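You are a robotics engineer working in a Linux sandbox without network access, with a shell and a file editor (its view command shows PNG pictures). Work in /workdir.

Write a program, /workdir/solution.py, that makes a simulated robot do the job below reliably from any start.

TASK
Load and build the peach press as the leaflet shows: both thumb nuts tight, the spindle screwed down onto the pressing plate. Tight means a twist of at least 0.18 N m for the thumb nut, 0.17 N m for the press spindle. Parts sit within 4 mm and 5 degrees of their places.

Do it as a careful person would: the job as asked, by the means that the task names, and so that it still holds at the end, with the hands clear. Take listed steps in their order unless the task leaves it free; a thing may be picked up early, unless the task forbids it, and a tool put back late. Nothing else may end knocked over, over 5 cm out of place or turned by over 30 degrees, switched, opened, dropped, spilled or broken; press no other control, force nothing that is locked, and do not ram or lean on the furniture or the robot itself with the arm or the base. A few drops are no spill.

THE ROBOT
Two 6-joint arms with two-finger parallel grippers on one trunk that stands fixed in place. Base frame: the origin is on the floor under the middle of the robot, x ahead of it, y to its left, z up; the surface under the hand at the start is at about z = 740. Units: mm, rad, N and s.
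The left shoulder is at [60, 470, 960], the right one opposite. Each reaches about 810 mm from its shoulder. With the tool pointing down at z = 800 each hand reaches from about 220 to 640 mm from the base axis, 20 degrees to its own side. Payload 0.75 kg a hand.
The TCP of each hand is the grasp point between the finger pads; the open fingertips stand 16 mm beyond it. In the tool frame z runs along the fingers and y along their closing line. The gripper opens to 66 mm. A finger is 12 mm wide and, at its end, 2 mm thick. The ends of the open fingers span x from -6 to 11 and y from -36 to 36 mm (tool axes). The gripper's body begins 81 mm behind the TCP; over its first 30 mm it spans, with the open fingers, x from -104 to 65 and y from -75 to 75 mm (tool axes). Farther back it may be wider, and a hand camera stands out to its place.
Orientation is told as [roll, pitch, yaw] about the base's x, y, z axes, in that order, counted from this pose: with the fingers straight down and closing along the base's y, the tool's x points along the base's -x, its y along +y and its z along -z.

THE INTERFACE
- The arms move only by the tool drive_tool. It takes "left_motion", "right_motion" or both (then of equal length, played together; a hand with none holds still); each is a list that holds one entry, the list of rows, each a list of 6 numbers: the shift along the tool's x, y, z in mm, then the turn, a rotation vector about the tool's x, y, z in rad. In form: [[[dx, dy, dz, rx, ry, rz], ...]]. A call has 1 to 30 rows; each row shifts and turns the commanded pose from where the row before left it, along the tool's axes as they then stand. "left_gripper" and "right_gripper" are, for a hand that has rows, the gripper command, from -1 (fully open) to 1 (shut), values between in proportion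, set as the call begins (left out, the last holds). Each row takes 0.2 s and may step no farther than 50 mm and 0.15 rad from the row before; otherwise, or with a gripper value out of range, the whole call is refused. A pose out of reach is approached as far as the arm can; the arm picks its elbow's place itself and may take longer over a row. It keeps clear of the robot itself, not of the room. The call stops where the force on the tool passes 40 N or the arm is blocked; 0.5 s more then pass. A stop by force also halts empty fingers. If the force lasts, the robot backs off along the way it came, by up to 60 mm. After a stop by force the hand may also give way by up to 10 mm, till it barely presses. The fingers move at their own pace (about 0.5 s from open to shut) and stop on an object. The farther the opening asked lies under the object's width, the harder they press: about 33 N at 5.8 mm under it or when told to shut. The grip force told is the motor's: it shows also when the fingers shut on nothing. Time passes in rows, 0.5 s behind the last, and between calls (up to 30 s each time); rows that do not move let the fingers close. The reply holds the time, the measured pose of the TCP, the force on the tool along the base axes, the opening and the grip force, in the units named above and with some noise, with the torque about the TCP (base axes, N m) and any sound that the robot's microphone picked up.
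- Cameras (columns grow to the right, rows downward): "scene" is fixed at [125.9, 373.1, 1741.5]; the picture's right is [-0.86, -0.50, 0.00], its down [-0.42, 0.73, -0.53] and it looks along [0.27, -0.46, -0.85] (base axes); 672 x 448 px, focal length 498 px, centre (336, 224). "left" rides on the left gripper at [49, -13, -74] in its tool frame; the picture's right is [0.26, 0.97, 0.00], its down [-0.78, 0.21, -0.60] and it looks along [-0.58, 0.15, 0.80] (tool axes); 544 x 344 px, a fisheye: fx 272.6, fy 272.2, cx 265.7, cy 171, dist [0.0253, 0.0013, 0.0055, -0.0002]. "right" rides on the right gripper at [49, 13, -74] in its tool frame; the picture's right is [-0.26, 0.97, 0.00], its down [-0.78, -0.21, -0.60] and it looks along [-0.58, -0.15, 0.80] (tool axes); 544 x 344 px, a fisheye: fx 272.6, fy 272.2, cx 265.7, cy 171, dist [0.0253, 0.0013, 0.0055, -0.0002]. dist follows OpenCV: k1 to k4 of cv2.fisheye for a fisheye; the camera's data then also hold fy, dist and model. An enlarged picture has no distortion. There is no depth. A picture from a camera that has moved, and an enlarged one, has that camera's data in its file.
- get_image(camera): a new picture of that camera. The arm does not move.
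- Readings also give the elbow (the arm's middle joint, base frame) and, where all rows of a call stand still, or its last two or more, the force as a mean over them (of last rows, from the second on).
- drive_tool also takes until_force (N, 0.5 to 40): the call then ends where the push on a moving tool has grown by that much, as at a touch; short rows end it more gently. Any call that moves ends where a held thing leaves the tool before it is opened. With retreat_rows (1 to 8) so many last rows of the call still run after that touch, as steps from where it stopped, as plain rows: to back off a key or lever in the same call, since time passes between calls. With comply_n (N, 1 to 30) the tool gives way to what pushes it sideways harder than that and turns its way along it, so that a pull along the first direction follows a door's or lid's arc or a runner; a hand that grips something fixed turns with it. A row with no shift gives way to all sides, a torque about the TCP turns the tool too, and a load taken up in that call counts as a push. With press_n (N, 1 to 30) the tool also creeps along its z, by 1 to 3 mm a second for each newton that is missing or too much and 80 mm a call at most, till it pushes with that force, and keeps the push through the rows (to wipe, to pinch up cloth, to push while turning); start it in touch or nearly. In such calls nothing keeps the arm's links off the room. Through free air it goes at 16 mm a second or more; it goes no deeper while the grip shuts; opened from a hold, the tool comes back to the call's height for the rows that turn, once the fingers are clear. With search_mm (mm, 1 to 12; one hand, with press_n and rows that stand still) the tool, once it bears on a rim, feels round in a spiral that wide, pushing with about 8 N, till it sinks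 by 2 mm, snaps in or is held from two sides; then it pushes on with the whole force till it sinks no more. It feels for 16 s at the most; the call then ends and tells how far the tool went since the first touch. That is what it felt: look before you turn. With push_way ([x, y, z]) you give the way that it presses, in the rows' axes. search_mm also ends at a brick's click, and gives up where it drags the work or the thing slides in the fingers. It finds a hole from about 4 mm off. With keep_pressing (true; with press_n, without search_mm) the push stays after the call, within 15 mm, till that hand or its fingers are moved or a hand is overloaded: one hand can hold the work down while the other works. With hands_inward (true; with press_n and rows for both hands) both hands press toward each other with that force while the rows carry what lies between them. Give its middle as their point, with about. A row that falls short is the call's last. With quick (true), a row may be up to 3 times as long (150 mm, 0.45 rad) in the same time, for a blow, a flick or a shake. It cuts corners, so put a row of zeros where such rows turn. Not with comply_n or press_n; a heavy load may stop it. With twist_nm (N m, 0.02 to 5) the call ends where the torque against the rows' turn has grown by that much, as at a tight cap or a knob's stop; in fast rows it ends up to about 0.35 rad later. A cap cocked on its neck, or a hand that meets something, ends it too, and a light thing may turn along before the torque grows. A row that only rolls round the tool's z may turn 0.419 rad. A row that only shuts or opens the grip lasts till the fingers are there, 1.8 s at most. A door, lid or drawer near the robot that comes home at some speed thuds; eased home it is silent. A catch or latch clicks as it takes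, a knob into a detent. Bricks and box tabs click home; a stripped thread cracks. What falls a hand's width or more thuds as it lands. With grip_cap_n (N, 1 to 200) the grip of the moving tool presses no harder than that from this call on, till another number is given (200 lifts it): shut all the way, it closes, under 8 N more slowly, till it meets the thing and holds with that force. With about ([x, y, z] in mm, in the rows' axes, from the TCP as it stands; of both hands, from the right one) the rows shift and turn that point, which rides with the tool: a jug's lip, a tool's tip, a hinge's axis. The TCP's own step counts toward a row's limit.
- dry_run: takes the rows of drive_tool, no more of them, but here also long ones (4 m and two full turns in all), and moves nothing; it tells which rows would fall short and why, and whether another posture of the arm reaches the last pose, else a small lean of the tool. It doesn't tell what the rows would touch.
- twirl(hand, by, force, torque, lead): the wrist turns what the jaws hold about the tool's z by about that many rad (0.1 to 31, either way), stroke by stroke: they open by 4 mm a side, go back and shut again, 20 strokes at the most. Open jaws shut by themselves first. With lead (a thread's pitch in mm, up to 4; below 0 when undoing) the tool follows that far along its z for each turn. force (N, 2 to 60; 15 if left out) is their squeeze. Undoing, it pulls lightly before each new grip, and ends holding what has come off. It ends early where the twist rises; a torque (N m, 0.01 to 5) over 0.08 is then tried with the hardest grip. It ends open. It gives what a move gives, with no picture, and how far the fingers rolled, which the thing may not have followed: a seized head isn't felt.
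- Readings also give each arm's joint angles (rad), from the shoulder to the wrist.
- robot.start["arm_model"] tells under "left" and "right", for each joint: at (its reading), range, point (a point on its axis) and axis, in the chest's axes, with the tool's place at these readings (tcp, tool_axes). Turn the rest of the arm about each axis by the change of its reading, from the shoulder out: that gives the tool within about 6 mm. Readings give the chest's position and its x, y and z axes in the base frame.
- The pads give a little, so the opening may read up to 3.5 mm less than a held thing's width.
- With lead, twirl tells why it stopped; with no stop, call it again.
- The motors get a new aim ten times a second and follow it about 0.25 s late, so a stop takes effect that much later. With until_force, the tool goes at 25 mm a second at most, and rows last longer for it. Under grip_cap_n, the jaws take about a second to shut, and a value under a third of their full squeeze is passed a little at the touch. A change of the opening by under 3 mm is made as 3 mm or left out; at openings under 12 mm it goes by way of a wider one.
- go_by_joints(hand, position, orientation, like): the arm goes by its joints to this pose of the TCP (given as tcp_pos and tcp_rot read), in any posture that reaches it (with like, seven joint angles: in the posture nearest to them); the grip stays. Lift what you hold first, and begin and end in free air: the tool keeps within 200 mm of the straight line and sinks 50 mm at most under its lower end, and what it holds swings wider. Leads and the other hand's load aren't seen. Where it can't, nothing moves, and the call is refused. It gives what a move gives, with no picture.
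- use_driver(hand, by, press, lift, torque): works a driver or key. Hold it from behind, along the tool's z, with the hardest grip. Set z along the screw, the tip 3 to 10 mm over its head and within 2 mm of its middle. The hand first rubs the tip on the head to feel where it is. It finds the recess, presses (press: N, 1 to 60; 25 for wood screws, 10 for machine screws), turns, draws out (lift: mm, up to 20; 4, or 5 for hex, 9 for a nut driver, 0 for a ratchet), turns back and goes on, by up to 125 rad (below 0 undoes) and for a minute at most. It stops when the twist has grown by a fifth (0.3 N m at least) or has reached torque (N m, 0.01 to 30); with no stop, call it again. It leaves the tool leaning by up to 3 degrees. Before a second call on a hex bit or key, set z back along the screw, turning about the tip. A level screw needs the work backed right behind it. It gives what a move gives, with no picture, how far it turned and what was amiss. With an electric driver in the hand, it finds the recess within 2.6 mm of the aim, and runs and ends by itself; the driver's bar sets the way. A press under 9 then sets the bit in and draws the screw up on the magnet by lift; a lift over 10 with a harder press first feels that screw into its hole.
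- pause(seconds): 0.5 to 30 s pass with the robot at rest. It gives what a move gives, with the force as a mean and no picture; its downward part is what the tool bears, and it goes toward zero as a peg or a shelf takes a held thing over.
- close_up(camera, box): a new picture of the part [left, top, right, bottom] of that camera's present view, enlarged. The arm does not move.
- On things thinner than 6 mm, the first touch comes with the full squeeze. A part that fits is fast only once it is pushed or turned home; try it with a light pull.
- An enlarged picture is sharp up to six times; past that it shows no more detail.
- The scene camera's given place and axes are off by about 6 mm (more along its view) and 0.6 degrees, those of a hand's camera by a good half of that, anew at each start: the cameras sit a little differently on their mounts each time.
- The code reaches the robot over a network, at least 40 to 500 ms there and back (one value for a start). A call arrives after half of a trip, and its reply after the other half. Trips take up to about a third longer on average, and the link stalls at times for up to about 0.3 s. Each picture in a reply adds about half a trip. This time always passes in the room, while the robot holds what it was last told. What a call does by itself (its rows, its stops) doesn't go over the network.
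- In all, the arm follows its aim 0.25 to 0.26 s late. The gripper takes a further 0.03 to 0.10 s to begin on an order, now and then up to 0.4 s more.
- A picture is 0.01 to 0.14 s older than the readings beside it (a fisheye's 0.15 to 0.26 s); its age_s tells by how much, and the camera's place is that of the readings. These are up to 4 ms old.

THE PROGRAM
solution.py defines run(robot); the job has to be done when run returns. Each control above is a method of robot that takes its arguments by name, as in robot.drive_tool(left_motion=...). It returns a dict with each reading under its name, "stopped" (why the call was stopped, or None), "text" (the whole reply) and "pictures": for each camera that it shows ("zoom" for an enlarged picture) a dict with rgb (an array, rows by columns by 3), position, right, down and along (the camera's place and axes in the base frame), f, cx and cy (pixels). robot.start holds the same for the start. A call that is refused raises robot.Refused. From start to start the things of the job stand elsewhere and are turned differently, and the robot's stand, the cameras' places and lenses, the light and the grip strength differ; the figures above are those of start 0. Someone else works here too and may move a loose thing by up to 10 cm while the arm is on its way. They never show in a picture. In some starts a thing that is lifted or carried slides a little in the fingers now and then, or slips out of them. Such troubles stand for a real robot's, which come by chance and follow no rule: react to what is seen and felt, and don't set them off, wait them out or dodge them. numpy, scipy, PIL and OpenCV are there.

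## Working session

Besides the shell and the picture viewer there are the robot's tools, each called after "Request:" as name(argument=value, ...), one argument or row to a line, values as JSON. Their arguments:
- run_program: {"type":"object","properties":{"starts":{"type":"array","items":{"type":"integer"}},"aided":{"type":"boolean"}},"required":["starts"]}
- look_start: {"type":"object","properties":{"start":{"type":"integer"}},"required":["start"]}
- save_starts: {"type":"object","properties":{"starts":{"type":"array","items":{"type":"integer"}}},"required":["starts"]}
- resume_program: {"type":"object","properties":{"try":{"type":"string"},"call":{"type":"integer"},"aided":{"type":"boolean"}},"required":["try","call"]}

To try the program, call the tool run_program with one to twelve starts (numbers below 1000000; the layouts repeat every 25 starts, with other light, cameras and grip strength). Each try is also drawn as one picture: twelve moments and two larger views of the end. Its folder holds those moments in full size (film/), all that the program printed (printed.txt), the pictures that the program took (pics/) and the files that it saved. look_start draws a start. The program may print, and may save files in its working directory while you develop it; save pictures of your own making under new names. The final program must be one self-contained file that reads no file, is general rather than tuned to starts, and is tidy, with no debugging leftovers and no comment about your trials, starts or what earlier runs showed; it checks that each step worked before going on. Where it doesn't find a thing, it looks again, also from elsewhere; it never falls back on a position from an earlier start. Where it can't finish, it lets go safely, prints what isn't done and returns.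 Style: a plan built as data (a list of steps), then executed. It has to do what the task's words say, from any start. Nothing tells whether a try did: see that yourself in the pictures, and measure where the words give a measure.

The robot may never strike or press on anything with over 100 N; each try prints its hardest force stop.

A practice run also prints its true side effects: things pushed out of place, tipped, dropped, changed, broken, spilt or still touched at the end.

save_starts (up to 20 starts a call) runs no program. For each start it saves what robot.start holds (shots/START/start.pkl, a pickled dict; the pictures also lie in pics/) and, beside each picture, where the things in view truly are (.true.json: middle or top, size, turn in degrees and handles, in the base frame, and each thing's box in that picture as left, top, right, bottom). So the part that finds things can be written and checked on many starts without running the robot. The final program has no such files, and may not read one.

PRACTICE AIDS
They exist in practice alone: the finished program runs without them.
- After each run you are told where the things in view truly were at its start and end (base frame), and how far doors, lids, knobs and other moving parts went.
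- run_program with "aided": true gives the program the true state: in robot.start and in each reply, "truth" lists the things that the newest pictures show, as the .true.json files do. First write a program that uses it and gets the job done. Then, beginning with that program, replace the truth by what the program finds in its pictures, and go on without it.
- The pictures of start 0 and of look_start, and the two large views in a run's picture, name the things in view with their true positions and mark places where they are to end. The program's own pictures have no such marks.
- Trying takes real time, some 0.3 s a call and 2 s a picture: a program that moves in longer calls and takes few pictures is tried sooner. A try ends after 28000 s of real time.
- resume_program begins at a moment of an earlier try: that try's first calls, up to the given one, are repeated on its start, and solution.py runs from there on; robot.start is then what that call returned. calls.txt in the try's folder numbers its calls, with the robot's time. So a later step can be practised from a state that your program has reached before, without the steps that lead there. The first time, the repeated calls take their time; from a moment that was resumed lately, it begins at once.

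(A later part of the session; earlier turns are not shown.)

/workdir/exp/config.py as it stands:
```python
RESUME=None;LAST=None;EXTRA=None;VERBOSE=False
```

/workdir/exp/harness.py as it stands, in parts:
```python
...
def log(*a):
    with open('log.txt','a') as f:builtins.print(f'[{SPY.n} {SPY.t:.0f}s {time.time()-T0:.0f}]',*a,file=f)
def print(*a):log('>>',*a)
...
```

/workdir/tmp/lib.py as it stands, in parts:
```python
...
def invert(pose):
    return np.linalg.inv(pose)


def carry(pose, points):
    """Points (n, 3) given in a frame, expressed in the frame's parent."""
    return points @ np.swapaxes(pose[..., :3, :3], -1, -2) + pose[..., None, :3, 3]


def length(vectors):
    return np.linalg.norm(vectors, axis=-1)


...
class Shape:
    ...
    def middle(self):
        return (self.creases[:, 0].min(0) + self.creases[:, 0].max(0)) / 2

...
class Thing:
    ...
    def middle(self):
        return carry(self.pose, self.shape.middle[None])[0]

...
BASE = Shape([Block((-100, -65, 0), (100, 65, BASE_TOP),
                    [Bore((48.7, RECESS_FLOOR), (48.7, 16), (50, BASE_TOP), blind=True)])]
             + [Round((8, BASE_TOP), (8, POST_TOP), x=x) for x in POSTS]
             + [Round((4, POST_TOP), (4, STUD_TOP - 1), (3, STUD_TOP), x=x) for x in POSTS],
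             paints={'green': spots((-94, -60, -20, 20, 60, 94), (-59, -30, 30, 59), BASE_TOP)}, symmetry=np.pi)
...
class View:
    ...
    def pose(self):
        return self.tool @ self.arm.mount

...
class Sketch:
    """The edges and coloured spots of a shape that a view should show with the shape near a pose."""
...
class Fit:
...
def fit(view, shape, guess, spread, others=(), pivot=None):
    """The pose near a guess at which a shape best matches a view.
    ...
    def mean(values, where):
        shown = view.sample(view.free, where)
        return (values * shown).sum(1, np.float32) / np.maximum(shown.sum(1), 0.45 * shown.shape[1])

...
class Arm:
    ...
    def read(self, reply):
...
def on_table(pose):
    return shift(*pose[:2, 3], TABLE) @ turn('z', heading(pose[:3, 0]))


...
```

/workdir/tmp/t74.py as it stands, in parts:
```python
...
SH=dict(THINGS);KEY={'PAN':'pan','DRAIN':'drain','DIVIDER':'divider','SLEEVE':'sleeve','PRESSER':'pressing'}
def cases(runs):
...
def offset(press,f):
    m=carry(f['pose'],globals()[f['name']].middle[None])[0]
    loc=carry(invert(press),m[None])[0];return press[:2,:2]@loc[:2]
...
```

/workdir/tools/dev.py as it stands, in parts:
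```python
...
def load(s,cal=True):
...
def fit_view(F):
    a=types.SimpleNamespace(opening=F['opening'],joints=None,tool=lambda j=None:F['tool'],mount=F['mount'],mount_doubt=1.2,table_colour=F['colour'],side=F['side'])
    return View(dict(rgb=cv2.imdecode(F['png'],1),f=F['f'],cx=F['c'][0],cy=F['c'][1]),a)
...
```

```bash
cd /workdir && cat src/c_vision.py src/b_parts.py
```

```text
# ---------------------------------------------------------------- seeing

DIRECTIONS = 8
#COLOURS


def distance_to(mask):
    return cv2.distanceTransform((~mask).astype(np.uint8), cv2.DIST_L2, 3).clip(0, 1000)


class View:
    """An enlarged picture from a hand camera, with the arm's state when it was taken."""

    def __init__(self, picture, arm):
        self.rgb, self.arm, self.opening = picture['rgb'], arm, arm.opening
        self.focal, self.centre = float(picture['f']), np.float32([picture['cx'], picture['cy']])
        self.size = np.array(self.rgb.shape[1::-1])
        self.joints, self.paints = arm.joints, {}

    @property
    def tool(self):
        return self.arm.tool(self.joints)

    @property
    def pose(self):
        return self.tool @ self.arm.mount

    @property
    def eye(self):
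        return self.pose[:3, 3]

    def project(self, points):
        """The pixels of points in the camera's frame."""
        return points[..., :2] * (self.focal / np.maximum(points[..., 2:], 5.0)) + self.centre

    def sample(self, picture, pixels, *layer):
        column, row = ((pixels[..., i] + 0.5).clip(0, int(self.size[i]) - 1).astype(np.int32) for i in (0, 1))
        return picture[(*layer, row, column)]

    def shows(self, pose, shape, share=0.6):
        seen = carry(invert(self.pose) @ pose, shape.creases[::5, 0])
        return (self.sample(self.free, self.project(seen)) & (seen[:, 2] > 20)).mean() > share

    @cached_property
    def free(self):
        """Where the picture is not covered by the fingers; its border counts as covered."""
        free = np.pad(np.ones(self.size[::-1] - 8, np.uint8), 4)
        for side in (-1, 1):
            corners = FINGER_CORNERS * [1, side, 1] + [0, side * self.opening / 2, 0]
            hull = cv2.convexHull(self.project(carry(invert(self.arm.mount), corners)).astype(np.int32))
            cv2.fillConvexPoly(free, hull, 0)
            cv2.polylines(free, [hull], True, 0, int(self.focal * self.arm.mount_doubt / 45) + 3)
        return free > 0

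    @cached_property
    def tones(self):
        return cv2.GaussianBlur(np.log(self.rgb.astype(np.float32) + 50), (0, 0), 0.9)

    @cached_property
    def edge_gaps(self):
        """For each direction of edge, every pixel's distance to the nearest such edge."""
        smooth = cv2.GaussianBlur(self.tones, (0, 0), 0.7)
        dx, dy = cv2.Sobel(smooth, -1, 1, 0) / 8, cv2.Sobel(smooth, -1, 0, 1) / 8
        xx, xy, yy = (dx * dx).sum(2), (dx * dy).sum(2), (dy * dy).sum(2)
        strength, angle = np.sqrt(xx + yy), np.arctan2(2 * xy, xx - yy) / 2
        faint = 1e4 * np.clip(3 * np.median(strength), 0.008, 0.02)
        across = [(1e4 * strength * part(angle)).astype(np.int16) for part in (np.cos, np.sin)]
        edges = cv2.Canny(*across, faint, 1.5 * faint, L2gradient=True) > 0
        return np.array([distance_to(edges & (np.abs(wrap(angle - way, np.pi)) < 0.33))
                         for way in np.arange(DIRECTIONS) * np.pi / DIRECTIONS], np.float16)

    @property
    def colours(self):
        """Redness, blueness and brightness, as logarithms."""
        red, green, blue = np.moveaxis(np.log(cv2.GaussianBlur(self.rgb, (0, 0), 1.0).astype(np.float32) + 4), 2, 0)
        return np.dstack([red - green, blue - green, np.maximum(red, green)])

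    def edge_match(self, pixels, normals, width):
        """How close each pixel is to an edge across its normal, from 0 to 1."""
        ways = np.round(heading(normals) * (DIRECTIONS / np.pi)).astype(np.int32) % DIRECTIONS
        return np.maximum(1 - (self.sample(self.edge_gaps, pixels, ways).astype(np.float32) / width) ** 2, 0)

    def paint(self, name):
        """How well each pixel has a named colour, from 0 to 1."""
        if name not in self.paints:
            low, high = np.array(COLOURS[name], np.float32).T
            colours = self.colours - self.arm.table_colour
            beyond = np.maximum(low - colours, colours - high) / np.float32([0.05, 0.08, 0.3])
            glare = 0.8 * (name in SHINY) * (self.rgb[..., :2].min(2) > 225)
            self.paints[name] = np.clip(1 - beyond.max(2), glare, 1).astype(np.float16)
        return self.paints[name]

    def nearest_edges(self, pixels, normals, reach):
        """How far along the normals the likeliest edges lie, and how strong they are."""
        offsets = np.arange(-reach - 1.5, reach + 1.6, 0.5)
        lines = pixels[:, None] + offsets[:, None] * normals[:, None]
        tones = sum(cv2.remap(self.tones, (lines + aside * normals[:, None, ::-1] * [1, -1]).astype(np.float32), None,
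                              cv2.INTER_LINEAR, borderMode=cv2.BORDER_REPLICATE) for aside in (-1.5, 0, 1.5)) / 3
        slope, offsets = length(tones[:, 2:] - tones[:, :-2]), offsets[2:-2]
        before, peak, after = slope[:, :-2], slope[:, 1:-1], slope[:, 2:]
        merit = ((peak > before) & (peak >= after)) * np.minimum(peak, 0.09) * np.exp(-(offsets / reach) ** 2)
        best = np.arange(len(pixels)), merit.argmax(1)
        fraction = (before - after)[best] / np.minimum((before - 2 * peak + after)[best], -1e-6)
        return offsets[best[1]] + 0.25 * np.clip(fraction, -1, 1), np.where(merit[best] > 0, peak[best], 0)


class Sketch:
    """The edges and coloured spots of a shape that a view should show with the shape near a pose."""

    def __init__(self, view, shape, pose, others=()):
        self.view, self.from_base = view, invert(view.pose)
        eye = view.eye
        local_eye = carry(invert(pose), eye[None])[0]

        def shown(points):
            world = carry(pose, points)
            seen = view.sample(view.free, view.project(carry(self.from_base, world)))
            for other in others:
                seen &= ~other.hides(world, eye)
            return seen

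        edges = shape.outline(local_eye)
        seen = shown(edges[:, 0])
        self.edges, self.share = edges[seen], seen.sum() / max(len(seen), 1)
        self.spots = [(name, marks[shown(marks)]) for name, marks in shape.paints.items()]

    def pixels(self, poses, points):
        return self.view.project(carry(self.from_base @ poses, points))

    def lines(self, poses, every=1):
        """The pixels of the edge points and the edges' normals there."""
        points, tangents = np.swapaxes(self.edges[::every], 0, 1)
        pixels = self.pixels(poses, points)
        return pixels, (self.pixels(poses, points + 0.1 * tangents) - pixels)[..., ::-1] * [-1, 1]

    def edge_score(self, poses, width, every=1):
        matches = self.view.edge_match(*self.lines(poses, every), width)
        return matches.sum(-1) / max(matches.shape[-1], 1)

    def paint_score(self, poses):
        scores = [self.view.sample(self.view.paint(name), self.pixels(poses, marks)).mean(-1, float)
                  for name, marks in self.spots if len(marks)]
        return np.mean(scores, 0) if scores else np.full(poses.shape[:-2], 0.5 if self.spots else 1.0)

    def match(self, pose, reach):
        """Pairs the edge points with edges in the picture; gives the weighted misses for any pose."""
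        pixels, normals = self.lines(pose)
        normals = unit(normals)
        offsets, strength = self.view.nearest_edges(pixels, normals, reach)
        found = pixels + offsets[:, None] * normals
        weights = np.sqrt(np.clip((strength - 0.008) / 0.06, 0, 1))
        return lambda poses: ((self.pixels(poses, self.edges[:, 0]) - found) * normals).sum(-1) * weights


@dataclass
class Fit:
    pose: np.ndarray
    edges: float = 0.0
    paint: float = 0.0
    share: float = 0.0

    @property
    def merit(self):
        return self.edges * (0.4 + 0.6 * self.paint) * min(1.0, 0.4 + self.share)

    @property
    def near_merit(self):
        """The merit from close by, where edges tell more and highlights may wash out the colour."""
        return self.edges * (0.8 + 0.2 * self.paint) * min(1.0, 0.6 + self.share)


def fit(view, shape, guess, spread, others=(), pivot=None):
    """The pose near a guess at which a shape best matches a view.

    `spread` is the doubt in the guess: three shifts and three turns along the axes of the frame `pivot`,
    which by default are the base's axes through the shape's middle.
    """
    pivot = shift(*carry(guess, shape.middle[None])[0]) if pivot is None else pivot
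    spinning = 0.1 * np.abs(guess[:3, 2] @ pivot[:3, :3]) * (len(shape.spins) > 1)
    spread = np.maximum(np.maximum(spread, 1e-5), np.r_[0, 0, 0, spinning])
    return max((fit_from(view, shape, guess @ turn('z', spin * DEG), spread, others, pivot) for spin in shape.spins),
               key=lambda found: found.edges)


def fit_from(view, shape, guess, spread, others, pivot):
    """A random search over ever smaller steps, then a least-squares match of the edges."""
    random = np.random.default_rng(0)

    def posed(steps):
        return pivot @ pose_of(steps * spread) @ invert(pivot) @ guess

    sketch = Sketch(view, shape, guess, others)
    if len(sketch.edges) < 16:
        return Fit(guess)
    marks = sketch.edges[:, 0]
    slope = (sketch.pixels(posed(1e-3 * np.eye(6)), marks) - sketch.pixels(guess, marks)) / 1e-3
    effect = np.einsum('inu,jnu->ij', slope, slope) / len(sketch.edges)
    blur = np.sqrt(np.trace(effect) / 3)
    steps = np.vstack([np.zeros(6), random.normal(size=(int(np.clip(300 * blur, 600, 5000)), 6))])
    while blur > 0.8:
        poses = posed(steps)
        merit = (sketch.edge_score(poses, 1.5 + 0.35 * blur, len(sketch.edges) // (60 if blur > 4 else 140) + 1)
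                 + 0.7 * sketch.paint_score(poses) - 0.004 * (steps ** 2).sum(1))
        parents = steps[np.argsort(-merit)[:30]]
        if blur > 5:
            sketch = Sketch(view, shape, posed(parents[0]), others)
            if len(sketch.edges) < 16:
                return Fit(guess)
        blur *= 0.7
        scatter = np.linalg.cholesky(np.linalg.inv(effect / (0.3 * blur) ** 2 + 6 * np.eye(6)))
        steps = np.vstack([parents, np.repeat(parents, 18, 0) + random.normal(size=(540, 6)) @ scatter.T])
    step = steps[0]
    for reach in (3.5, 2.5, 2.0):
        sketch = Sketch(view, shape, posed(step), others)
        if len(sketch.edges) < 16:
            return Fit(guess)
        misses = sketch.match(posed(step), reach)
        for _ in range(4):
            miss = misses(posed(step))
            slope = (misses(posed(step + 1e-3 * np.eye(6))) - miss) / 1e-3
            weighted = slope * 0.5 / (1 + (miss / 0.6) ** 2)
            step = step - np.linalg.solve(weighted @ slope.T + np.eye(6), weighted @ miss + step)
    pose = posed(step)
    return Fit(pose, sketch.edge_score(pose, 2.5), sketch.paint_score(pose), sketch.share)


def refit(view, shape, guess, near, wide, others=()):
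    """A fit from close by: within the `near` spread, or within the `wide` one if that is clearly better."""
    first = fit(view, shape, guess, near, others)
    if first.near_merit > 0.66:
        return first
    second = fit(view, shape, guess, wide, others)
    return second if second.near_merit > first.near_merit + 0.06 else first


def fit_held(view, shape, guess, others):
    """A fit of the held thing, which may have slid along the pads and swung between them.

    Only edges count here, as the hand shades the thing and is mirrored in it.
    """
    plain = replace(shape, paints={})
    best = fit(view, plain, guess, [1.5, 1.5, 1.5, 0.035, 0.035, 0.035], others, view.tool)
    for spread in ([4.5, 2, 4.5, 0.06, 0.2, 0.06], [7, 2, 7, 0.12, 0.45, 0.12]):
        slid = fit(view, plain, guess, spread, others, view.tool)
        best = slid if slid.edges > best.edges + 0.025 else best
        if best.edges > 0.6:
            break
    return best


def table_colour(views):
    """The colour of the wood as a camera shows it; other colours are told from it."""
    colours = np.vstack([view.colours[view.free][::23] for view in views])
    warmth = colours[:, 0] - colours[:, 1]
    return np.median(colours[(warmth > 0.2) & (warmth < 1.0) & (colours[:, 2] > 4.3)], 0)


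def search_spacing(shape):
    return np.clip(shape.radius / 10, 2.0, 14.0)


def patch(shape, low, high, ground):
    """The places at which to try a shape on a level rectangle."""
    return np.array(grid(*(np.arange(a, b, search_spacing(shape)) for a, b in zip(low, high)), [ground])).T


def likely_poses(view, shape, rests, places):
    """The three poses at these places in which the colours and upper edges of a shape suit a view best."""
    spacing = search_spacing(shape)
    to_camera = invert(view.pose)
    seen = carry(to_camera, places)
    margin = view.focal * (0.5 * shape.radius + 15) / np.maximum(seen[:, 2:], 20)
    inside = (seen[:, 2] > 30) & (np.abs(view.project(seen) - view.size / 2) < view.size / 2 + margin).all(1)
    for name, marks in shape.paints.items():
        reach = max(length(carry(rest, marks)).mean() for rest in rests) + 2 * spacing
        far = view.sample(distance_to(view.paint(name) > 0.5), view.project(seen))
        inside &= far * seen[:, 2] < view.focal * reach
    places, seen, found = places[inside], seen[inside].astype(np.float32), []

    def pixels(chosen, pose, points):
        return view.project(seen[chosen, None] + (carry(pose, points) @ to_camera[:3, :3].T).astype(np.float32))

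    def mean(values, where):
        shown = view.sample(view.free, where)
        return (values * shown).sum(1, np.float32) / np.maximum(shown.sum(1), 0.45 * shown.shape[1])

    for rest in rests if len(places) else ():
        edges = shape.outline(carry(invert(rest), np.array([[0, 0, 3000.0]]))[0])
        points, tangents = np.swapaxes(edges[::len(edges) // 70 + 1], 0, 1)
        sweep = shape.symmetry or 2 * np.pi * (0.1 < lean(rest) < 3)
        for pose in turn('z', np.arange(0, sweep + 1e-3, 1.3 * spacing / shape.radius)) @ rest:
            chosen, paint = np.arange(len(places)), np.ones(len(places))
            for name, marks in shape.paints.items():
                where = pixels(chosen, pose, marks)
                paint = paint * mean(view.sample(view.paint(name), where), where)
                best = np.argsort(-paint)[:300 if sweep else 4000]
                chosen, paint = chosen[best], paint[best]
            where = pixels(chosen, pose, points)
            normals = (pixels(chosen, pose, points + 0.3 * tangents) - where)[..., ::-1] * [-1, 1]
            width = 1 + 0.9 * spacing * view.focal / seen[chosen, 2:]
            score = mean(view.edge_match(where, normals, width), where) * (0.15 + 0.85 * paint)
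            found += [(score[i], shift(*places[chosen[i]]) @ pose) for i in np.argsort(-score)[:6 if sweep else 80]]
    distinct = []
    for score, pose in sorted(found, key=lambda entry: -entry[0]):
        if len(distinct) < 3 and all(length(pose[:3, 3] - other[:3, 3]) > 4 * spacing for _, other in distinct):
            distinct.append((score, pose))
    return distinct
def around(radius, z, count=10):
    angle = np.linspace(0, 2 * np.pi, count, endpoint=False)
    return np.c_[radius * np.cos(angle), radius * np.sin(angle), z + 0 * angle]


def spots(xs, ys, z):
    return np.array(grid(xs, ys, [z]), float).T


POST_X, BASE_TOP, RECESS_FLOOR, POST_TOP, STUD_TOP = 78.0, 17.0, 12.0, 115.0, 143.0
POSTS = (-POST_X, POST_X)
PEDESTAL, DISH_FLOOR = 20.0, 4.0

BASE = Shape([Block((-100, -65, 0), (100, 65, BASE_TOP),
                    [Bore((48.7, RECESS_FLOOR), (48.7, 16), (50, BASE_TOP), blind=True)])]
             + [Round((8, BASE_TOP), (8, POST_TOP), x=x) for x in POSTS]
             + [Round((4, POST_TOP), (4, STUD_TOP - 1), (3, STUD_TOP), x=x) for x in POSTS],
             paints={'green': spots((-94, -60, -20, 20, 60, 94), (-59, -30, 30, 59), BASE_TOP)}, symmetry=np.pi)
BARE_STUD = Shape([Round((8, -25), (8, -0.8), (7.2, 0)), Round((4, 0), (4, 26.5), (2.9, 28))])
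STUD_END = Shape([Round((4, -7.5), (4, 3.5), (3, 4.5))])    # over the bar, counted from where a nut first rests
PAN = Shape([Round((46.5, 0), (56, 27), bores=[Bore((46.4, 4.3), (54.8, 27), blind=True)]),
             Round((4, 4.3), (4, 10), (2.5, 12))],
            paints={'grey': np.vstack([around(38, 5), around(18, 5, 5)])})
DRAIN = Shape([Round((28, 0), (28, 7.6), bores=[Bore((4.6, 6.4), (5.8, 7.6))])],
              paints={'slate': np.vstack([around(26, 7.6), around(9, 7.6, 4)])},
              rests=[shift(z=PEDESTAL), shift()])
RING = Shape([Round((24.5, 0), (26.1, 8), (24.5, 16), bores=[Bore((9, 16))])], [circle(11.5, 16)],
             paints={'peach': np.vstack([around(21, 16), around(15, 16, 5)])},
             rests=[shift(z=DISH_FLOOR), shift()], falls=(90,))
DIVIDER = Shape([Round((28, 1), (28, 3.8), (27, 5))], paints={'white': np.vstack([around(23, 5), around(8, 5, 4)])},
                rests=[shift(z=PEDESTAL), shift()])
SLEEVE = Shape([Round((32.5, 0), (32.5, 65.6), bores=[Bore((29.5, 0), (29.5, 64.3), (31, 66))])], falls=(90,))
PRESSER = Shape([Round((28.1, 0), (28.1, 5.2), (26.7, 6.8)), Round((11, 6.8), (11, 34.1)),
                 Round((8.8, 34.1), (8.8, 37))],
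                paints={'brown': around(20, 6.8), 'grey': around(4, 37, 4)},
                rests=[shift(z=PEDESTAL), shift()], falls=(120, 180))
BAR = Shape([Block((-94, -15, 0), (94, 15, 16), [Bore((5.4, 16), x=x) for x in POSTS] + [Bore((7.4, 16))])],
            [circle(12.4, 16)], paints={'green': spots((-89, -62, -42, -22, 22, 42, 62, 89), (-9, 9), 16)},
            symmetry=np.pi, wobble=0.18, falls=(90, -90, 180))
NUT = Shape([Round((9, 0), (9, 5.4)), Round((15, 5.4), (15, 16.5), (14.5, 17), bores=[Bore((4.4, 16.3), (4.9, 17))])],
            paints={'brass': around(10, 17, 8)}, falls=(42, 90, 180), detail=-0.05)
SPINDLE = Shape([Round((3, 0), (4.4, 1.5), (4.4, 16)), Round((6, 16), (6, 61)), Knob(23.7, 1.1, 61, 78, 1.0)],
                paints={'red': np.vstack([around(19, 65, 7), around(19, 74, 7)])}, wobble=0.1, spins=(0, 15, 30, 45),
                rests=[shift(-50, 0, 3.5) @ turn('y', 71 * DEG), shift(-50, 0, 28) @ turn('y', 90 * DEG),
                       shift(z=78) @ DOWN])
DISH = Shape([Block((-80, -45, 0), (80, 45, DISH_FLOOR))]
             + [Block((-80, y, DISH_FLOOR), (80, y + 5, 7)) for y in (-45, 40)]
             + [Block((x, -45, DISH_FLOOR), (x + 5, 45, 7)) for x in (-80, 75)],
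             paints={'grey': np.vstack([spots((-70, 0, 70), (-30, 0, 30), DISH_FLOOR)])}, symmetry=np.pi)
BOARD = Shape([Block((-125, -40, 0), (125, 40, 9))] + [Round((20, 9), (20, PEDESTAL), x=x) for x in (-85, 0, 85)],
              paints={'brown': spots((-119, -43, 43, 119), (-33, -20, 20, 33), 9)}, symmetry=np.pi)
REST = Shape([Block((-130, -25, 0), (130, 25, 5)), Block((80, -25, 5), (130, 25, 40), [Bore((7, 40), x=105)])]
             + [Block((x - 4.7, -25, 5), (x + 4.7, 25, 15.3)) for x in (-80, 20)],
             paints={'brown': np.vstack([spots((-120, -95, -60, -30, 0, 45), (-17, 17), 5),
                                         spots((88, 122), (-17, 17), 40)])}, symmetry=2 * np.pi)
TRAYS = (DISH, BOARD, REST)
# The leaflet faces the robot to within 40 degrees.
LEAFLET = Shape([Block((-210, 0, -1), (210, 297, 0))], symmetry=80 * DEG, wobble=0.01,
                paints={'grey': spots(range(-200, 201, 40), (9, 50, 100, 160), 0),
                        'wood': np.vstack([spots(range(-200, 201, 40), [-10], 20), spots((-226, 226), (5, 20), 0)])},
                rests=[turn('z', -130 * DEG) @ turn('x', 63 * DEG)])
BEHIND_LEAFLET = Shape([Block((-215, 0, -500), (215, 297, -25))])
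```

```bash
cd /workdir && cat tmp/t74.py tools/stack.py; cat exp/harness.py
```

```text
exec(open('/workdir/tools/dev.py').read())
import re
SH=dict(THINGS);KEY={'PAN':'pan','DRAIN':'drain','DIVIDER':'divider','SLEEVE':'sleeve','PRESSER':'pressing'}
def cases(runs):
    for d in sorted(sum((glob.glob('/workdir/runs/'+a+'*') for a in runs),[])):
        run=d.split('/')[-1];T={};P={}
        for l in open(d+'/log.txt'):
            if l[0]!='[':continue
            if '~' in l:
                for k,x,y,z in re.findall(r'(\w+)\((-?\d+),(-?\d+),(\d+),',l):P[k]=np.array([int(x),int(y),int(z)])
            T[int(l[1:].split()[0])]=dict(P)
        F=fits(run)
        for i,f in enumerate(F):
            if f['who'] in('is_seated','try_centring') and (f['name'] in KEY or f['name']=='RING') and not(i+1<len(F) and F[i+1]['n']==f['n']):
                pr=[g for g in F if g['n']==f['n'] and g['name'] in('PRESS','BASE')]
                k=KEY.get(f['name']) or 'ring%d'%(f['pose'][2,3]>775);t=T[f['n']]
                if pr and k in t and 'base' in t and abs(t[k][2]-carry(f['pose'],globals()[f['name']].middle[None])[0,2])<5:yield run,f,pr[-1],k,(t[k]-t['base'])[:2]
def offset(press,f):
    m=carry(f['pose'],globals()[f['name']].middle[None])[0]
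    loc=carry(invert(press),m[None])[0];return press[:2,:2]@loc[:2]
if __name__=='__main__':
    C=list(cases(['060','061','063']));pickle.dump(C,open('tmp/cases.pkl','wb'));R={}
    for run,f,pr,k,t in C:R.setdefault(k+f['who'][:2],[]).append(offset(pr['pose'],f)-t)
    for k,v in R.items():v=np.array(v);print(k,len(v),'rms',np.sqrt((v**2).sum(1).mean()).round(2),'max',length(v).max().round(1))
    for run,f,pr,k,t in C:
        if run in('063_start22','063_start110'):print(run[-4:],f['n'],f['side'][0],k,'true',t,'meas',offset(pr['pose'],f).round(1),'lean %.1f'%(lean(pr['pose'])/DEG),'z %.1f'%(pr['pose'][2,3]-740),'f %.0f'%f['f'],'eye',(f['cam'][:3,3]-pr['pose'][:3,3]).round())
# stack.py RUN... : true offsets of the stack's parts from the base, as they change
import sys,re,glob
for d in sorted(sum((glob.glob('/workdir/runs/'+a+'*') for a in sys.argv[1:]),[])):
    print('\n'+d.split('/')[-1],end=' ');P={};shown={}
    for l in open(d+'/log.txt'):
        m=re.search(r'== (\d+)',l)
        if m:print(f'|{m[1]}',end=' ')
        if '>>' in l and 'tight' not in l:print('!',end=' ')
        m=re.search(r'(try_centring|is_seated) (RING|SLEEVE|PRESSER|PAN|DRAIN|DIVIDER).*moved \[(.*?)\]',l)
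        if m:v=list(map(float,m[3].split()));print(f'<{(v[0]**2+v[1]**2)**.5:.1f}>',end=' ')
        if '~' in l:
            for k,x,y,z in re.findall(r'(\w+)\((-?\d+),(-?\d+),(\d+),',l):P[k]=(int(x),int(y),int(z))
            for k,z in dict(pan=765,drain=760,ring0=772,divider=782,ring1=793,sleeve=789,pressing=820).items():
                if k in P and 'base' in P and abs(P[k][2]-z)<2:
                    o=(P[k][0]-P['base'][0],P[k][1]-P['base'][1])
                    if shown.get(k)!=o:print(f'{k[:3] if k[0]!="r" else "r"+k[-1]}{o[0]},{o[1]}',end=' ');shown[k]=o
# ---- development harness
import pickle,os,time,traceback,sys
np.set_printoptions(precision=1,suppress=True,linewidth=200)
exec(open('/workdir/exp/config.py').read())
class Spy:
    def __init__(s,r,n0=0): s.r=r;s.n=n0;s.start=r.start;s.Refused=r.Refused;s.truth=[];s.t=0;s.last=None
    def __getattr__(s,k):
        f=getattr(s.r,k)
        def g(**a):
            s.n+=1;r=f(**a);s.t=r.get('t',s.t);s.last=r
            sd=next((x for x in('left','right') if x+'_motion' in a or a.get('hand')==x),None)
            if sd and sd+'_tcp_pos' in r:
                fr=sys._getframe(1);nm=[]
                while fr and len(nm)<5:
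                    if fr.f_code.co_name not in('drive','<genexpr>') and fr.f_code.co_name not in nm:nm.append(fr.f_code.co_name)
                    fr=fr.f_back
                with open('trace.txt','a') as ff:builtins.print(s.n,f'{s.t:.0f}',sd[0],'<'.join(nm[:3]),len(a[sd+'_motion'][0]) if sd+'_motion' in a else 'J',np.round(r[sd+'_tcp_pos'],1).tolist(),np.round(np.array(r[sd+'_joint angles'])[[0,1,3,4,5,6]],2).tolist(),'F',np.round(r[sd+'_ft_force']).astype(int).tolist(),'o',r[sd+'_opening'],'STOP' if r.get('stopped') else '',file=ff)
            if k=='close_up':
                t=r.get('truth');s.truth=(t['things'] if isinstance(t,dict) else t) or []
            if r.get('stopped') or any('out of reach' in x for x in r) or k in('twirl',) or 'sound' in r['text'].lower() or 'heard' in r['text'].lower():
                log('!!',k,[l for l in r['text'].split('\n') if not l.startswith(('left_','right_','chest','t:','left joints','right joints'))])
            return r
        return g
Arm.force=property(lambda s:np.array(SPY.last.get(s.side+'_ft_force',[0,0,0])))
SPY=None;T0=time.time();JOB=None;FITS=[]
import builtins
def log(*a):
    with open('log.txt','a') as f:builtins.print(f'[{SPY.n} {SPY.t:.0f}s {time.time()-T0:.0f}]',*a,file=f)
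def print(*a):log('>>',*a)
def shape_name(sh): return next((k for k,v in globals().items() if k.isupper() and isinstance(v,Shape) and v.solids is sh.solids),'PRESS')
_fit=fit
def fit(view,shape,guess,spread,others=(),pivot=None):
    r=_fit(view,shape,guess,spread,others,pivot);who=sys._getframe(1).f_code.co_name
    who=sys._getframe(2).f_code.co_name if who in('refit','fit_held') else who
    if who in('find','<listcomp>','calibrate'):return r
    n=shape_name(shape);d=step_of(invert(guess)@r.pose);m=carry(r.pose,shape.middle[None])[0]
    tr=min(SPY.truth,key=lambda t:length(np.array(t['centre'])-m),default=None)
    log(f'  {who} {n} e{r.edges:.2f} p{r.paint:.2f} s{r.share:.2f} moved',d[:3],d[3:]/DEG,('truth '+str(m-tr['centre'])) if tr and length(m-tr['centre'])<30 else '')
    if not hasattr(view,'im'):view.im=view.rgb.copy();view.n=SPY.n
    k=Sketch(view,shape,r.pose,others)
    for u,w in k.pixels(r.pose,k.edges[:,0]):
        if abs(u)<2000 and abs(w)<2000:cv2.circle(view.im,(int(u*16),int(w*16)),14,(0,255,255) if n in('PRESS','BASE') else (255,0,255),-1,cv2.LINE_AA,4)
    cv2.imwrite(f'ov{view.n:04d}.jpg',view.im[...,::-1])
    FITS.append(dict(n=SPY.n,who=who,name=n,guess=guess,spread=spread,pose=r.pose,cam=view.pose,tool=view.tool,side=view.arm.side,opening=view.opening,f=view.focal,c=view.centre,mount=view.arm.mount,colour=view.arm.table_colour,png=cv2.imencode('.png',view.rgb)[1],others=[(shape_name(o.shape),o.pose) for o in others],seated={t.name:p for t,p in JOB.press.seated.items()}))
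    return r
_settle=Arm.settle
def settle(self,goal,riding=np.eye(4),*a,**k):
    n=SPY.n;ok=_settle(self,goal,riding,*a,**k);now=self.tool()@riding
    if VERBOSE:log('    settle',ok,SPY.n-n,now[:3,3]-goal[:3,3],step_of(now@invert(goal))[3:]/DEG,'F',self.force)
    return ok
Arm.settle=settle
_survey=Scout.survey;VIEWS=[]
def survey(self,st):
    v=_survey(self,st);VIEWS.extend(dict(side=x.arm.side,joints=x.joints,f=x.focal,c=x.centre,png=cv2.imencode('.png',x.rgb)[1]) for x in v);return v
Scout.survey=survey
_grip=Arm.grip
def grip(self,opening,*a,**k):
    _grip(self,opening,*a,**k)
    if opening==0:log('  grip',self.side,self.opening,SPY.last[self.side+'_grasp_force'],'tilt',round((np.pi-lean(self.tool()))/DEG),'q',np.round(self.joints,2).tolist())
Arm.grip=grip
_look=Arm.look
def look(self,*a):
    n=SPY.n;v=_look(self,*a)
    if JOB.press.seated:watch('look')
    return v
Arm.look=look
_straight=Arm.straight
def straight(self,goal,*a,**k):
    ok=_straight(self,goal,*a,**k)
    if sys._getframe(1).f_code.co_name=='pull':log('    pull',ok,self.tool()[:3,3],goal[:3,3],'F',self.force,self.opening)
    return ok
Arm.straight=straight
WATCH=globals().get('WATCH',False);KNOWN={}
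def watch(tag,pic=False):
    if pic:
        t=SPY.get_image(camera='scene').get('truth');t=(t['things'] if isinstance(t,dict) else t) or []
    else:t=SPY.truth
    out=[]
    for x in t:
        if x['name'] in('leaflet','thumb nut','press spindle') or length(np.array(x['centre'][:2])-JOB.base.pose[:2,3])>12:continue
        k=x['name'].split()[-2 if 'plate' in x['name'] else -1]+(str(int(x['centre'][2]>783)) if 'ring' in x['name'] else '');v=(*map(int,x['centre']),int(x['yaw']),x['tilt'])
        if KNOWN.get(k)!=v:out.append(f'{k}{v}'.replace(' ',''))
        KNOWN[k]=v
    if out:log('  ~',tag,*out)
_stroke=Screwing.stroke
def stroke(self):
    watch('before',WATCH);t=_stroke(self);log('  stroke',t,'left',round(self.left_to_go(),1),self.arm.force);watch('after',WATCH);return t
Screwing.stroke=stroke
_tighten=Screwing.tighten
def tighten(self):
    n=SPY.n;TW.clear();t=_tighten(self);log('  tighten',round(t,2),SPY.n-n,'left',round(self.left_to_go(),1),' '.join(f'{100*a:.0f}/{100*(b-TW[0][1]):.0f}' for a,b in TW));return t
TW=[];_twist=Arm.twist
def twist(self):
    t=_twist(self);TW.append((t,self.joints[5]));return t
Arm.twist=twist
Screwing.tighten=tighten
def state(job,i):
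    return dict(i=i,n=SPY.n,arms=[{k:v for k,v in a.__dict__.items() if k not in('robot','held','grips')}|{'held':a.held and a.held.name} for a in job.arms],poses={k:t.pose for k,t in job.named.items()},seated={t.name:p for t,p in job.press.seated.items()},room=(job.room.front,job.room.right,job.room.floor))
def restore(robot,S):
    st=dict(robot.r.start);st['pictures']={a['side']:a['lens'] for a in S['arms']}
    for a in S['arms']:
        for k,v in(('_tcp_pos',[400,0,1000]),('_tcp_rot',[0,0,0]),('_opening',66),('_ft_force',[0]*3),('_ft_torque',[0]*3),('_joint angles',[0]*7)):st.setdefault(a['side']+k,v)
    robot.start=st;job=Job(robot)
    for a,d in zip(job.arms,S['arms']):a.__dict__.update(d);a.held=d['held'] and job.named[d['held']]
    for k,p in S['poses'].items():job.named[k].pose=p
    for k,p in S['seated'].items():job.named[k].pose=job.base.pose@p;job.press.add(job.named[k])
    job.room.front,job.room.right,job.room.floor=S['room'];return job
def run(robot):
    global SPY,JOB
    SPY=Spy(robot);first=0
    if RESUME:
        S=pickle.load(open(f'/workdir/runs/{RESUME[0]}/state{RESUME[1]}.pkl','rb'));SPY.n=S['n'];job=restore(SPY,S);first=S['i']+(S['i']>8 and RESUME[0]<'057')
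    else:job=Job(SPY)
    JOB=job
    try:
        for i,(title,action,details) in list(enumerate(PLAN))[first:LAST]:
            log('==',i,title);action(job,**details);pickle.dump(state(job,i+1),open(f'state{i+1}.pkl','wb'))
            if i==0:
                pickle.dump(VIEWS,open('survey.pkl','wb'));log('found','; '.join(f'{k} {t.middle.round().astype(int).tolist()}' for k,t in job.named.items()),job.room.front,job.room.right)
        log('== end')
        if EXTRA:exec(open(EXTRA).read(),dict(globals(),job=job,robot=SPY))
    except Exception as e:pickle.dump(state(job,-1),open('state99.pkl','wb'));log(''.join(l+'\n' for l in traceback.format_exc().split('\n') if 'File' in l or l[:1]!=' ')[-600:]);builtins.print('FAILED',i,repr(e)[:150])
    pickle.dump(FITS,open('fits.pkl','wb'));pickle.dump(VIEWS,open('survey.pkl','wb'))
```

```bash
cd /workdir && cat tools/dev.py; time python tmp/t74.py; sed -n 1,255p src/b_shapes.py | grep -n "class \|def " 
```

```text
import sys,glob,pickle,time,types
sys.path.insert(0,'/workdir/tools')
from build import source
from mont import mont
open('/workdir/tmp/lib.py','w').write(source());sys.path.insert(0,'/workdir/tmp')
from lib import *
np.set_printoptions(precision=2,suppress=True,linewidth=200)
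DATA={int(f.split('start')[1].split('/')[0]):f for f in sorted(glob.glob('/workdir/runs/01[34]*/data.pkl'))}
def load(s,cal=True):
    D=pickle.load(open(DATA[s],'rb'));st=dict(D['start']);st['pictures']=D['lens'];st.setdefault('left_joint angles',[0]*7);st.setdefault('right_joint angles',[0]*7);rb=types.SimpleNamespace(start=st)
    arms={k:Arm(rb,k) for k in SHOULDERS};V=[]
    for sh in D['shots'][1:]:
        p=dict(sh['pic']);p['rgb']=cv2.imdecode(p['png'],1);a=arms[sh['side']];a.opening=sh['opening'];a.joints=arm_joints(a.given_root,camera_pose(p)@invert(a.given_mount));v=View(p,a);v.tag=sh['tag'];v.info=sh;V.append(v)
    for a in arms.values():
        a.table_colour=table_colour([v for v in V if v.arm is a and v.tag=='survey'])
    if cal:
        C=pickle.load(open(f'/workdir/tmp/cal{s}.pkl','rb'))
        for k,a in arms.items():a.correct(C[k]);a.mount_doubt=1.
        D['base']=C['base']
    return D,arms,V
def truth(D,name): return [t for t in D['truth'] if t['name']==name]
def tpose(t): return shift(*t['centre'][:2],TABLE)@turn('z',t['yaw']*DEG)
def draw(v,shape,pose,s=1,others=(),im=None,col=(255,0,255)):
    if im is None: im=cv2.resize(v.rgb,None,fx=s,fy=s,interpolation=cv2.INTER_CUBIC)
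    k=Sketch(v,shape,pose,others)
    for u,w in k.pixels(pose,k.edges[:,0]):
        if abs(u)<2000 and abs(w)<2000: cv2.circle(im,(int(((u+.5)*s-.5)*16),int(((w+.5)*s-.5)*16)),18,col,-1,cv2.LINE_AA,4)
    return im
NAMES={'press base':BASE,'juice pan':PAN,'drain plate':DRAIN,'peach ring':RING,'divider plate':DIVIDER,'press sleeve':SLEEVE,'pressing plate':PRESSER,'cross bar':BAR,'thumb nut':NUT,'press spindle':SPINDLE,'fruit dish':DISH,'plate board':BOARD,'spindle rest':REST,'leaflet':LEAFLET}
def job_at(run,i):
    S=pickle.load(open(f'/workdir/runs/{run}/state{i}.pkl','rb'));st={'pictures':{a['side']:a['lens'] for a in S['arms']}}
    for a in S['arms']:
        for k,v in(('_tcp_pos',[400,0,1000]),('_tcp_rot',[0,0,0]),('_opening',66),('_ft_force',[0]*3),('_ft_torque',[0]*3),('_joint angles',[0]*7)):st[a['side']+k]=v
    job=Job(types.SimpleNamespace(start=st))
    for a,d in zip(job.arms,S['arms']):a.__dict__.update(d);a.held=d['held'] and job.named[d['held']]
    for k,p in S['poses'].items():job.named[k].pose=p
    for k,p in S['seated'].items():job.named[k].pose=job.base.pose@p;job.press.add(job.named[k])
    job.room.front,job.room.right,job.room.floor=S['room'];return job
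def fit_view(F):
    a=types.SimpleNamespace(opening=F['opening'],joints=None,tool=lambda j=None:F['tool'],mount=F['mount'],mount_doubt=1.2,table_colour=F['colour'],side=F['side'])
    return View(dict(rgb=cv2.imdecode(F['png'],1),f=F['f'],cx=F['c'][0],cy=F['c'][1]),a)
def fits(run): return pickle.load(open(f'/workdir/runs/{run}/fits.pkl','rb'))
pressingis 19 rms 1.96 max 3.6
drainis 18 rms 1.55 max 2.7
ring0is 20 rms 1.52 max 3.0
divideris 19 rms 1.43 max 2.8
ring1is 20 rms 1.46 max 3.0
sleeveis 18 rms 1.78 max 3.6
ring1tr 18 rms 1.71 max 3.8
t110 189 l drain true [0 1] meas [ 0.2 -1.7] lean 0.1 z 1.2 f 492 eye [  0.  23. 158.]
t110 230 r ring0 true [-1  2] meas [-0.7 -0.4] lean 0.2 z -1.2 f 490 eye [-20.  -4. 169.]
t110 271 l divider true [-1  2] meas [-1.  -0.8] lean 0.2 z 1.3 f 446 eye [ -3.  24. 170.]
t110 310 r ring1 true [1 0] meas [ 1.4 -1.2] lean 0.1 z -1.1 f 500 eye [-17.  -4. 191.]
t110 377 l sleeve true [0 3] meas [0.3 0.4] lean 0.4 z 0.5 f 645 eye [  7.  52. 202.]
t110 382 r ring1 true [1 0] meas [ 1.2 -1.6] lean 0.7 z -1.4 f 517 eye [-17. -38. 198.]
t110 442 l pressing true [-1  3] meas [ 0.9 -0.1] lean 0.3 z -0.7 f 502 eye [-65.  69. 183.]
rt22 260 r drain true [-1 -1] meas [ 0.9 -0. ] lean 0.1 z 1.2 f 564 eye [-27.   4. 172.]
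rt22 314 r ring0 true [-2 -2] meas [-0.6 -0.2] lean 0.2 z 0.9 f 559 eye [-28.   8. 178.]
rt22 356 l divider true [-2  0] meas [-0.6  0.8] lean 0.2 z 0.7 f 498 eye [  8.  38. 177.]
rt22 400 r ring1 true [-2 -2] meas [-0.8 -0.2] lean 0.5 z 0.6 f 556 eye [-27.   9. 200.]
rt22 457 l sleeve true [-2 -1] meas [-1.6  0.4] lean 1.1 z 0.7 f 632 eye [-10.  29. 209.]
rt22 462 r ring1 true [-2 -2] meas [-1.3 -0.3] lean 0.2 z -0.7 f 548 eye [-44. -33. 201.]
rt22 520 l pressing true [-1  0] meas [0.3 1.1] lean 0.7 z -0.8 f 572 eye [  9.  37. 219.]
4:def circle(radius, z, x=0.0):
11:def segment(start, end, spacing=5.0):
18:def corner_distance(*gaps):
23:class Bore:
26:    def __init__(self, *profile, x=0.0, blind=False):
30:    def outside(self, points):
33:    def depth(self, points):
37:    def creases(self):
41:class Round(Bore):
44:    def __init__(self, *profile, x=0.0, bores=()):
48:    def distance(self, points):
52:    def flanks(self, eye):
64:class Knob:
68:    def __init__(self, radius, lobe, low, high, bevel):
72:    def reach(self, angle, z):
75:    def rim(self, z, count):
81:    def distance(self, points):
86:    def creases(self):
89:    def flanks(self, eye):
95:class Block:
96:    def __init__(self, low, high, bores=()):
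99:    def distance(self, points):
102:    def creases(self):
106:    def flanks(self, eye):
110:class Balls:
114:    def __init__(self, spheres):
117:    def distance(self, points):
120:    def creases(self):
124:class Placed:
128:    def __init__(self, shape, pose):
131:    def moved(self, line):
134:    def distance(self, points):
137:    def creases(self):
140:    def flanks(self, eye):
146:class Shape:
165:    def distance(self, points):
170:    def creases(self):
175:    def middle(self):
179:    def radius(self):
183:    def all_rests(self):
187:    def hides(self, points, eye, start=0.0):
199:    def outline(self, eye):
206:class Thing:
215:    def looks(self):
220:    def rests(self):
224:    def bare_rests(self):
229:    def middle(self):
232:    def distance(self, points):
235:    def hides(self, points, eye):
245:def gap_to(things, points, reach):
real	0m1.632s
user	0m1.058s
sys	0m0.551s
```

```bash
cd /workdir && nproc && cat > tmp/t75.py <<'EOF'
exec(open('/workdir/tmp/t74.py').read().split("if __name__")[0])
from multiprocessing import Pool
C=pickle.load(open('tmp/cases.pkl','rb'))
def one(c):
    run,f,pr,k,t=c;v=fit_view(f);sh=globals()[f['name']]
    thing=Thing('x',sh,f['pose'])
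    occ=[Thing(n,SH[n],pr['pose']@p) for n,p in f['seated'].items()]+[thing]
    out={'now':offset(pr['pose'],f)-t}
    b=fit(v,BASE,on_table(pr['pose']),[2,2,1.2,.006,.006,.015],occ)
    out['base']=offset(b.pose,f)-t
    b2=fit(v,BASE,on_table(pr['pose']),[2,2,.6,.003,.003,.015],occ)
    out['base2']=offset(b2.pose,f)-t
    return out,b.edges,b.share,len(Sketch(v,BASE,b.pose,occ).edges)
with Pool(4) as p:R=p.map(one,C)
pickle.dump(R,open('tmp/r75.pkl','wb'))
for key in R[0][0]:
    for k in sorted({c[3]+c[1]['who'][:2] for c in C}):
        v=np.array([r[0][key] for r,c in zip(R,C) if c[3]+c[1]['who'][:2]==k]);print(key,k,len(v),'rms',np.sqrt((v**2).sum(1).mean()).round(2),'max',length(v).max().round(1))
print(np.percentile([r[1] for r in R],[0,10,50,90]),np.percentile([r[3] for r in R],[0,10,50,90]))
EOF
time OMP_NUM_THREADS=1 python tmp/t75.py
```

```text
2
now divideris 19 rms 1.43 max 2.8
now drainis 18 rms 1.55 max 2.7
now pressingis 19 rms 1.96 max 3.6
now ring0is 20 rms 1.52 max 3.0
now ring1is 20 rms 1.46 max 3.0
now ring1tr 18 rms 1.71 max 3.8
now sleeveis 18 rms 1.78 max 3.6
base divideris 19 rms 0.55 max 1.1
base drainis 18 rms 1.5 max 4.7
base pressingis 19 rms 0.92 max 1.9
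base ring0is 20 rms 0.74 max 1.8
base ring1is 20 rms 0.62 max 1.1
base ring1tr 18 rms 0.59 max 1.1
base sleeveis 18 rms 0.62 max 1.0
base2 divideris 19 rms 0.56 max 1.1
base2 drainis 18 rms 1.48 max 4.6
base2 pressingis 19 rms 0.92 max 1.8
base2 ring0is 20 rms 0.73 max 1.8
base2 ring1is 20 rms 0.62 max 1.2
base2 ring1tr 18 rms 0.61 max 1.1
base2 sleeveis 18 rms 0.69 max 1.4
[0.   0.77 0.9  0.96] [ 8.  27.  55.  87.8]
real	0m36.743s
user	1m8.314s
sys	0m2.894s
```

```bash
cd /workdir && cat > tmp/t76.py <<'EOF'
exec(open('/workdir/tmp/t74.py').read().split("if __name__")[0])
from multiprocessing import Pool
C=pickle.load(open('tmp/cases.pkl','rb'))
TT={}
def truths(run):
    if run not in TT:
        T={};P={}
        for l in open('/workdir/runs/'+run+'/log.txt'):
            if l[0]!='[':continue
            if '~' in l:
                for k,x,y,z in re.findall(r'(\w+)\((-?\d+),(-?\d+),(\d+),',l):P[k]=np.array([int(x),int(y),int(z)])
            T[int(l[1:].split()[0])]=dict(P)
        TT[run]=T
    return TT[run]
K={'juice pan':'pan','drain plate':'drain','first peach ring':'ring0','divider plate':'divider','second peach ring':'ring1','press sleeve':'sleeve'}
def one(c):
    run,f,pr,k,t=c;v=fit_view(f);sh=globals()[f['name']];T=truths(run)[f['n']]
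    thing=Thing('x',sh,f['pose'])
    occ=[Thing(n,SH[n],pr['pose']@p) for n,p in f['seated'].items()]+[thing]
    b=fit(v,BASE,on_table(pr['pose']),[2,2,1.2,.006,.006,.015],occ)
    out=[]
    for o in occ[:-1]:
        s=fit(v,o.shape,o.pose,[1.5,1.5,.8,.004,.004,0],[Thing('',BASE,b.pose)]+[x for x in occ if x is not o])
        m=carry(s.pose,o.shape.middle[None])[0];loc=carry(invert(b.pose),m[None])[0];off=b.pose[:2,:2]@loc[:2]
        rec=b.pose[:2,:2]@f['seated'][o.name][:2,3]
        tr=(T[K[o.name]]-T['base'])[:2]
        out.append((k+f['who'][:2],K[o.name],off-tr,rec-tr,s.edges,s.share,tr,loc[2]-o.shape.middle[2],run,f['n']))
    return out
with Pool(2) as p:R=sum(p.map(one,C),[])
pickle.dump(R,open('tmp/r76.pkl','wb'))
for a,b in sorted({r[:2] for r in R}):
    q=[r for r in R if r[:2]==(a,b)];v=np.array([r[2] for r in q]);w=np.array([r[3] for r in q]);t=np.array([r[6] for r in q])
    rms=lambda v:'%.2f/%.1f'%(np.sqrt((v**2).sum(1).mean()),length(v).max())
    print(a,b,len(q),'refit',rms(v),'record',rms(w),'true',rms(t),'edges %.2f share %.2f z %.1f'%(np.median([r[4] for r in q]),np.median([r[5] for r in q]),np.median([r[7] for r in q])))
EOF
time OMP_NUM_THREADS=1 python tmp/t76.py
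```

```text
divideris drain 19 refit 0.86/2.0 record 1.35/2.3 true 1.05/1.4 edges 0.00 share 0.00 z 15.9
divideris pan 19 refit 0.67/1.2 record 1.41/2.9 true 0.92/2.2 edges 0.68 share 0.72 z 12.2
divideris ring0 19 refit 0.92/2.4 record 1.65/3.2 true 1.82/3.2 edges 0.00 share 0.00 z 23.9
drainis pan 18 refit 1.21/3.4 record 1.43/2.9 true 0.94/2.2 edges 0.66 share 0.87 z 12.3
pressingis divider 19 refit 1.26/3.2 record 1.43/3.1 true 1.17/2.2 edges 0.00 share 0.00 z 38.9
pressingis drain 19 refit 1.12/2.2 record 1.51/2.9 true 1.12/2.2 edges 0.00 share 0.00 z 14.9
pressingis pan 19 refit 0.82/1.5 record 1.50/2.9 true 1.05/2.2 edges 0.80 share 0.56 z 11.0
pressingis ring0 19 refit 1.43/2.6 record 1.79/3.2 true 1.88/3.2 edges 0.00 share 0.00 z 23.0
pressingis ring1 19 refit 1.70/3.5 record 2.29/4.5 true 2.26/4.5 edges 0.00 share 0.00 z 44.1
pressingis sleeve 19 refit 0.61/1.1 record 1.65/3.0 true 1.67/3.2 edges 0.87 share 0.89 z 14.8
ring0is drain 20 refit 1.28/3.4 record 1.30/2.3 true 1.02/1.4 edges 0.79 share 0.70 z 15.5
ring0is pan 20 refit 0.74/1.4 record 1.48/2.9 true 0.95/2.2 edges 0.65 share 0.89 z 12.2
ring1is divider 20 refit 2.21/4.0 record 1.53/2.7 true 1.41/2.2 edges 0.95 share 0.40 z 40.0
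ring1is drain 20 refit 0.93/2.6 record 1.27/2.3 true 0.97/1.4 edges 0.00 share 0.00 z 15.7
ring1is pan 20 refit 0.86/1.3 record 1.39/2.9 true 0.92/2.2 edges 0.73 share 0.77 z 11.5
ring1is ring0 20 refit 0.99/2.2 record 1.56/3.2 true 1.75/3.2 edges 0.00 share 0.00 z 23.7
ring1tr divider 18 refit 1.45/4.9 record 1.54/3.1 true 1.35/2.2 edges 0.53 share 0.14 z 38.7
ring1tr drain 18 refit 1.00/1.5 record 1.46/2.9 true 1.11/2.2 edges 0.00 share 0.00 z 14.7
ring1tr pan 18 refit 0.80/1.3 record 1.42/2.9 true 0.97/2.2 edges 0.74 share 0.54 z 11.1
ring1tr ring0 18 refit 1.27/2.3 record 1.81/3.2 true 1.78/3.2 edges 0.00 share 0.00 z 22.7
ring1tr sleeve 18 refit 0.53/1.1 record 1.53/3.5 true 1.55/3.2 edges 0.92 share 0.88 z 14.7
sleeveis divider 18 refit 1.54/3.7 record 1.52/3.1 true 1.33/2.2 edges 0.77 share 0.25 z 39.2
sleeveis drain 18 refit 1.05/2.5 record 1.46/2.9 true 1.11/2.2 edges 0.00 share 0.00 z 15.2
sleeveis pan 18 refit 0.76/1.7 record 1.42/2.9 true 0.97/2.2 edges 0.78 share 0.55 z 11.0
sleeveis ring0 18 refit 1.26/2.4 record 1.81/3.2 true 1.78/3.2 edges 0.00 share 0.00 z 23.3
sleeveis ring1 18 refit 0.66/1.2 record 1.76/3.9 true 1.83/4.1 edges 0.94 share 0.95 z 44.2
real	0m47.024s
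user	1m26.568s
sys	0m2.760s
```

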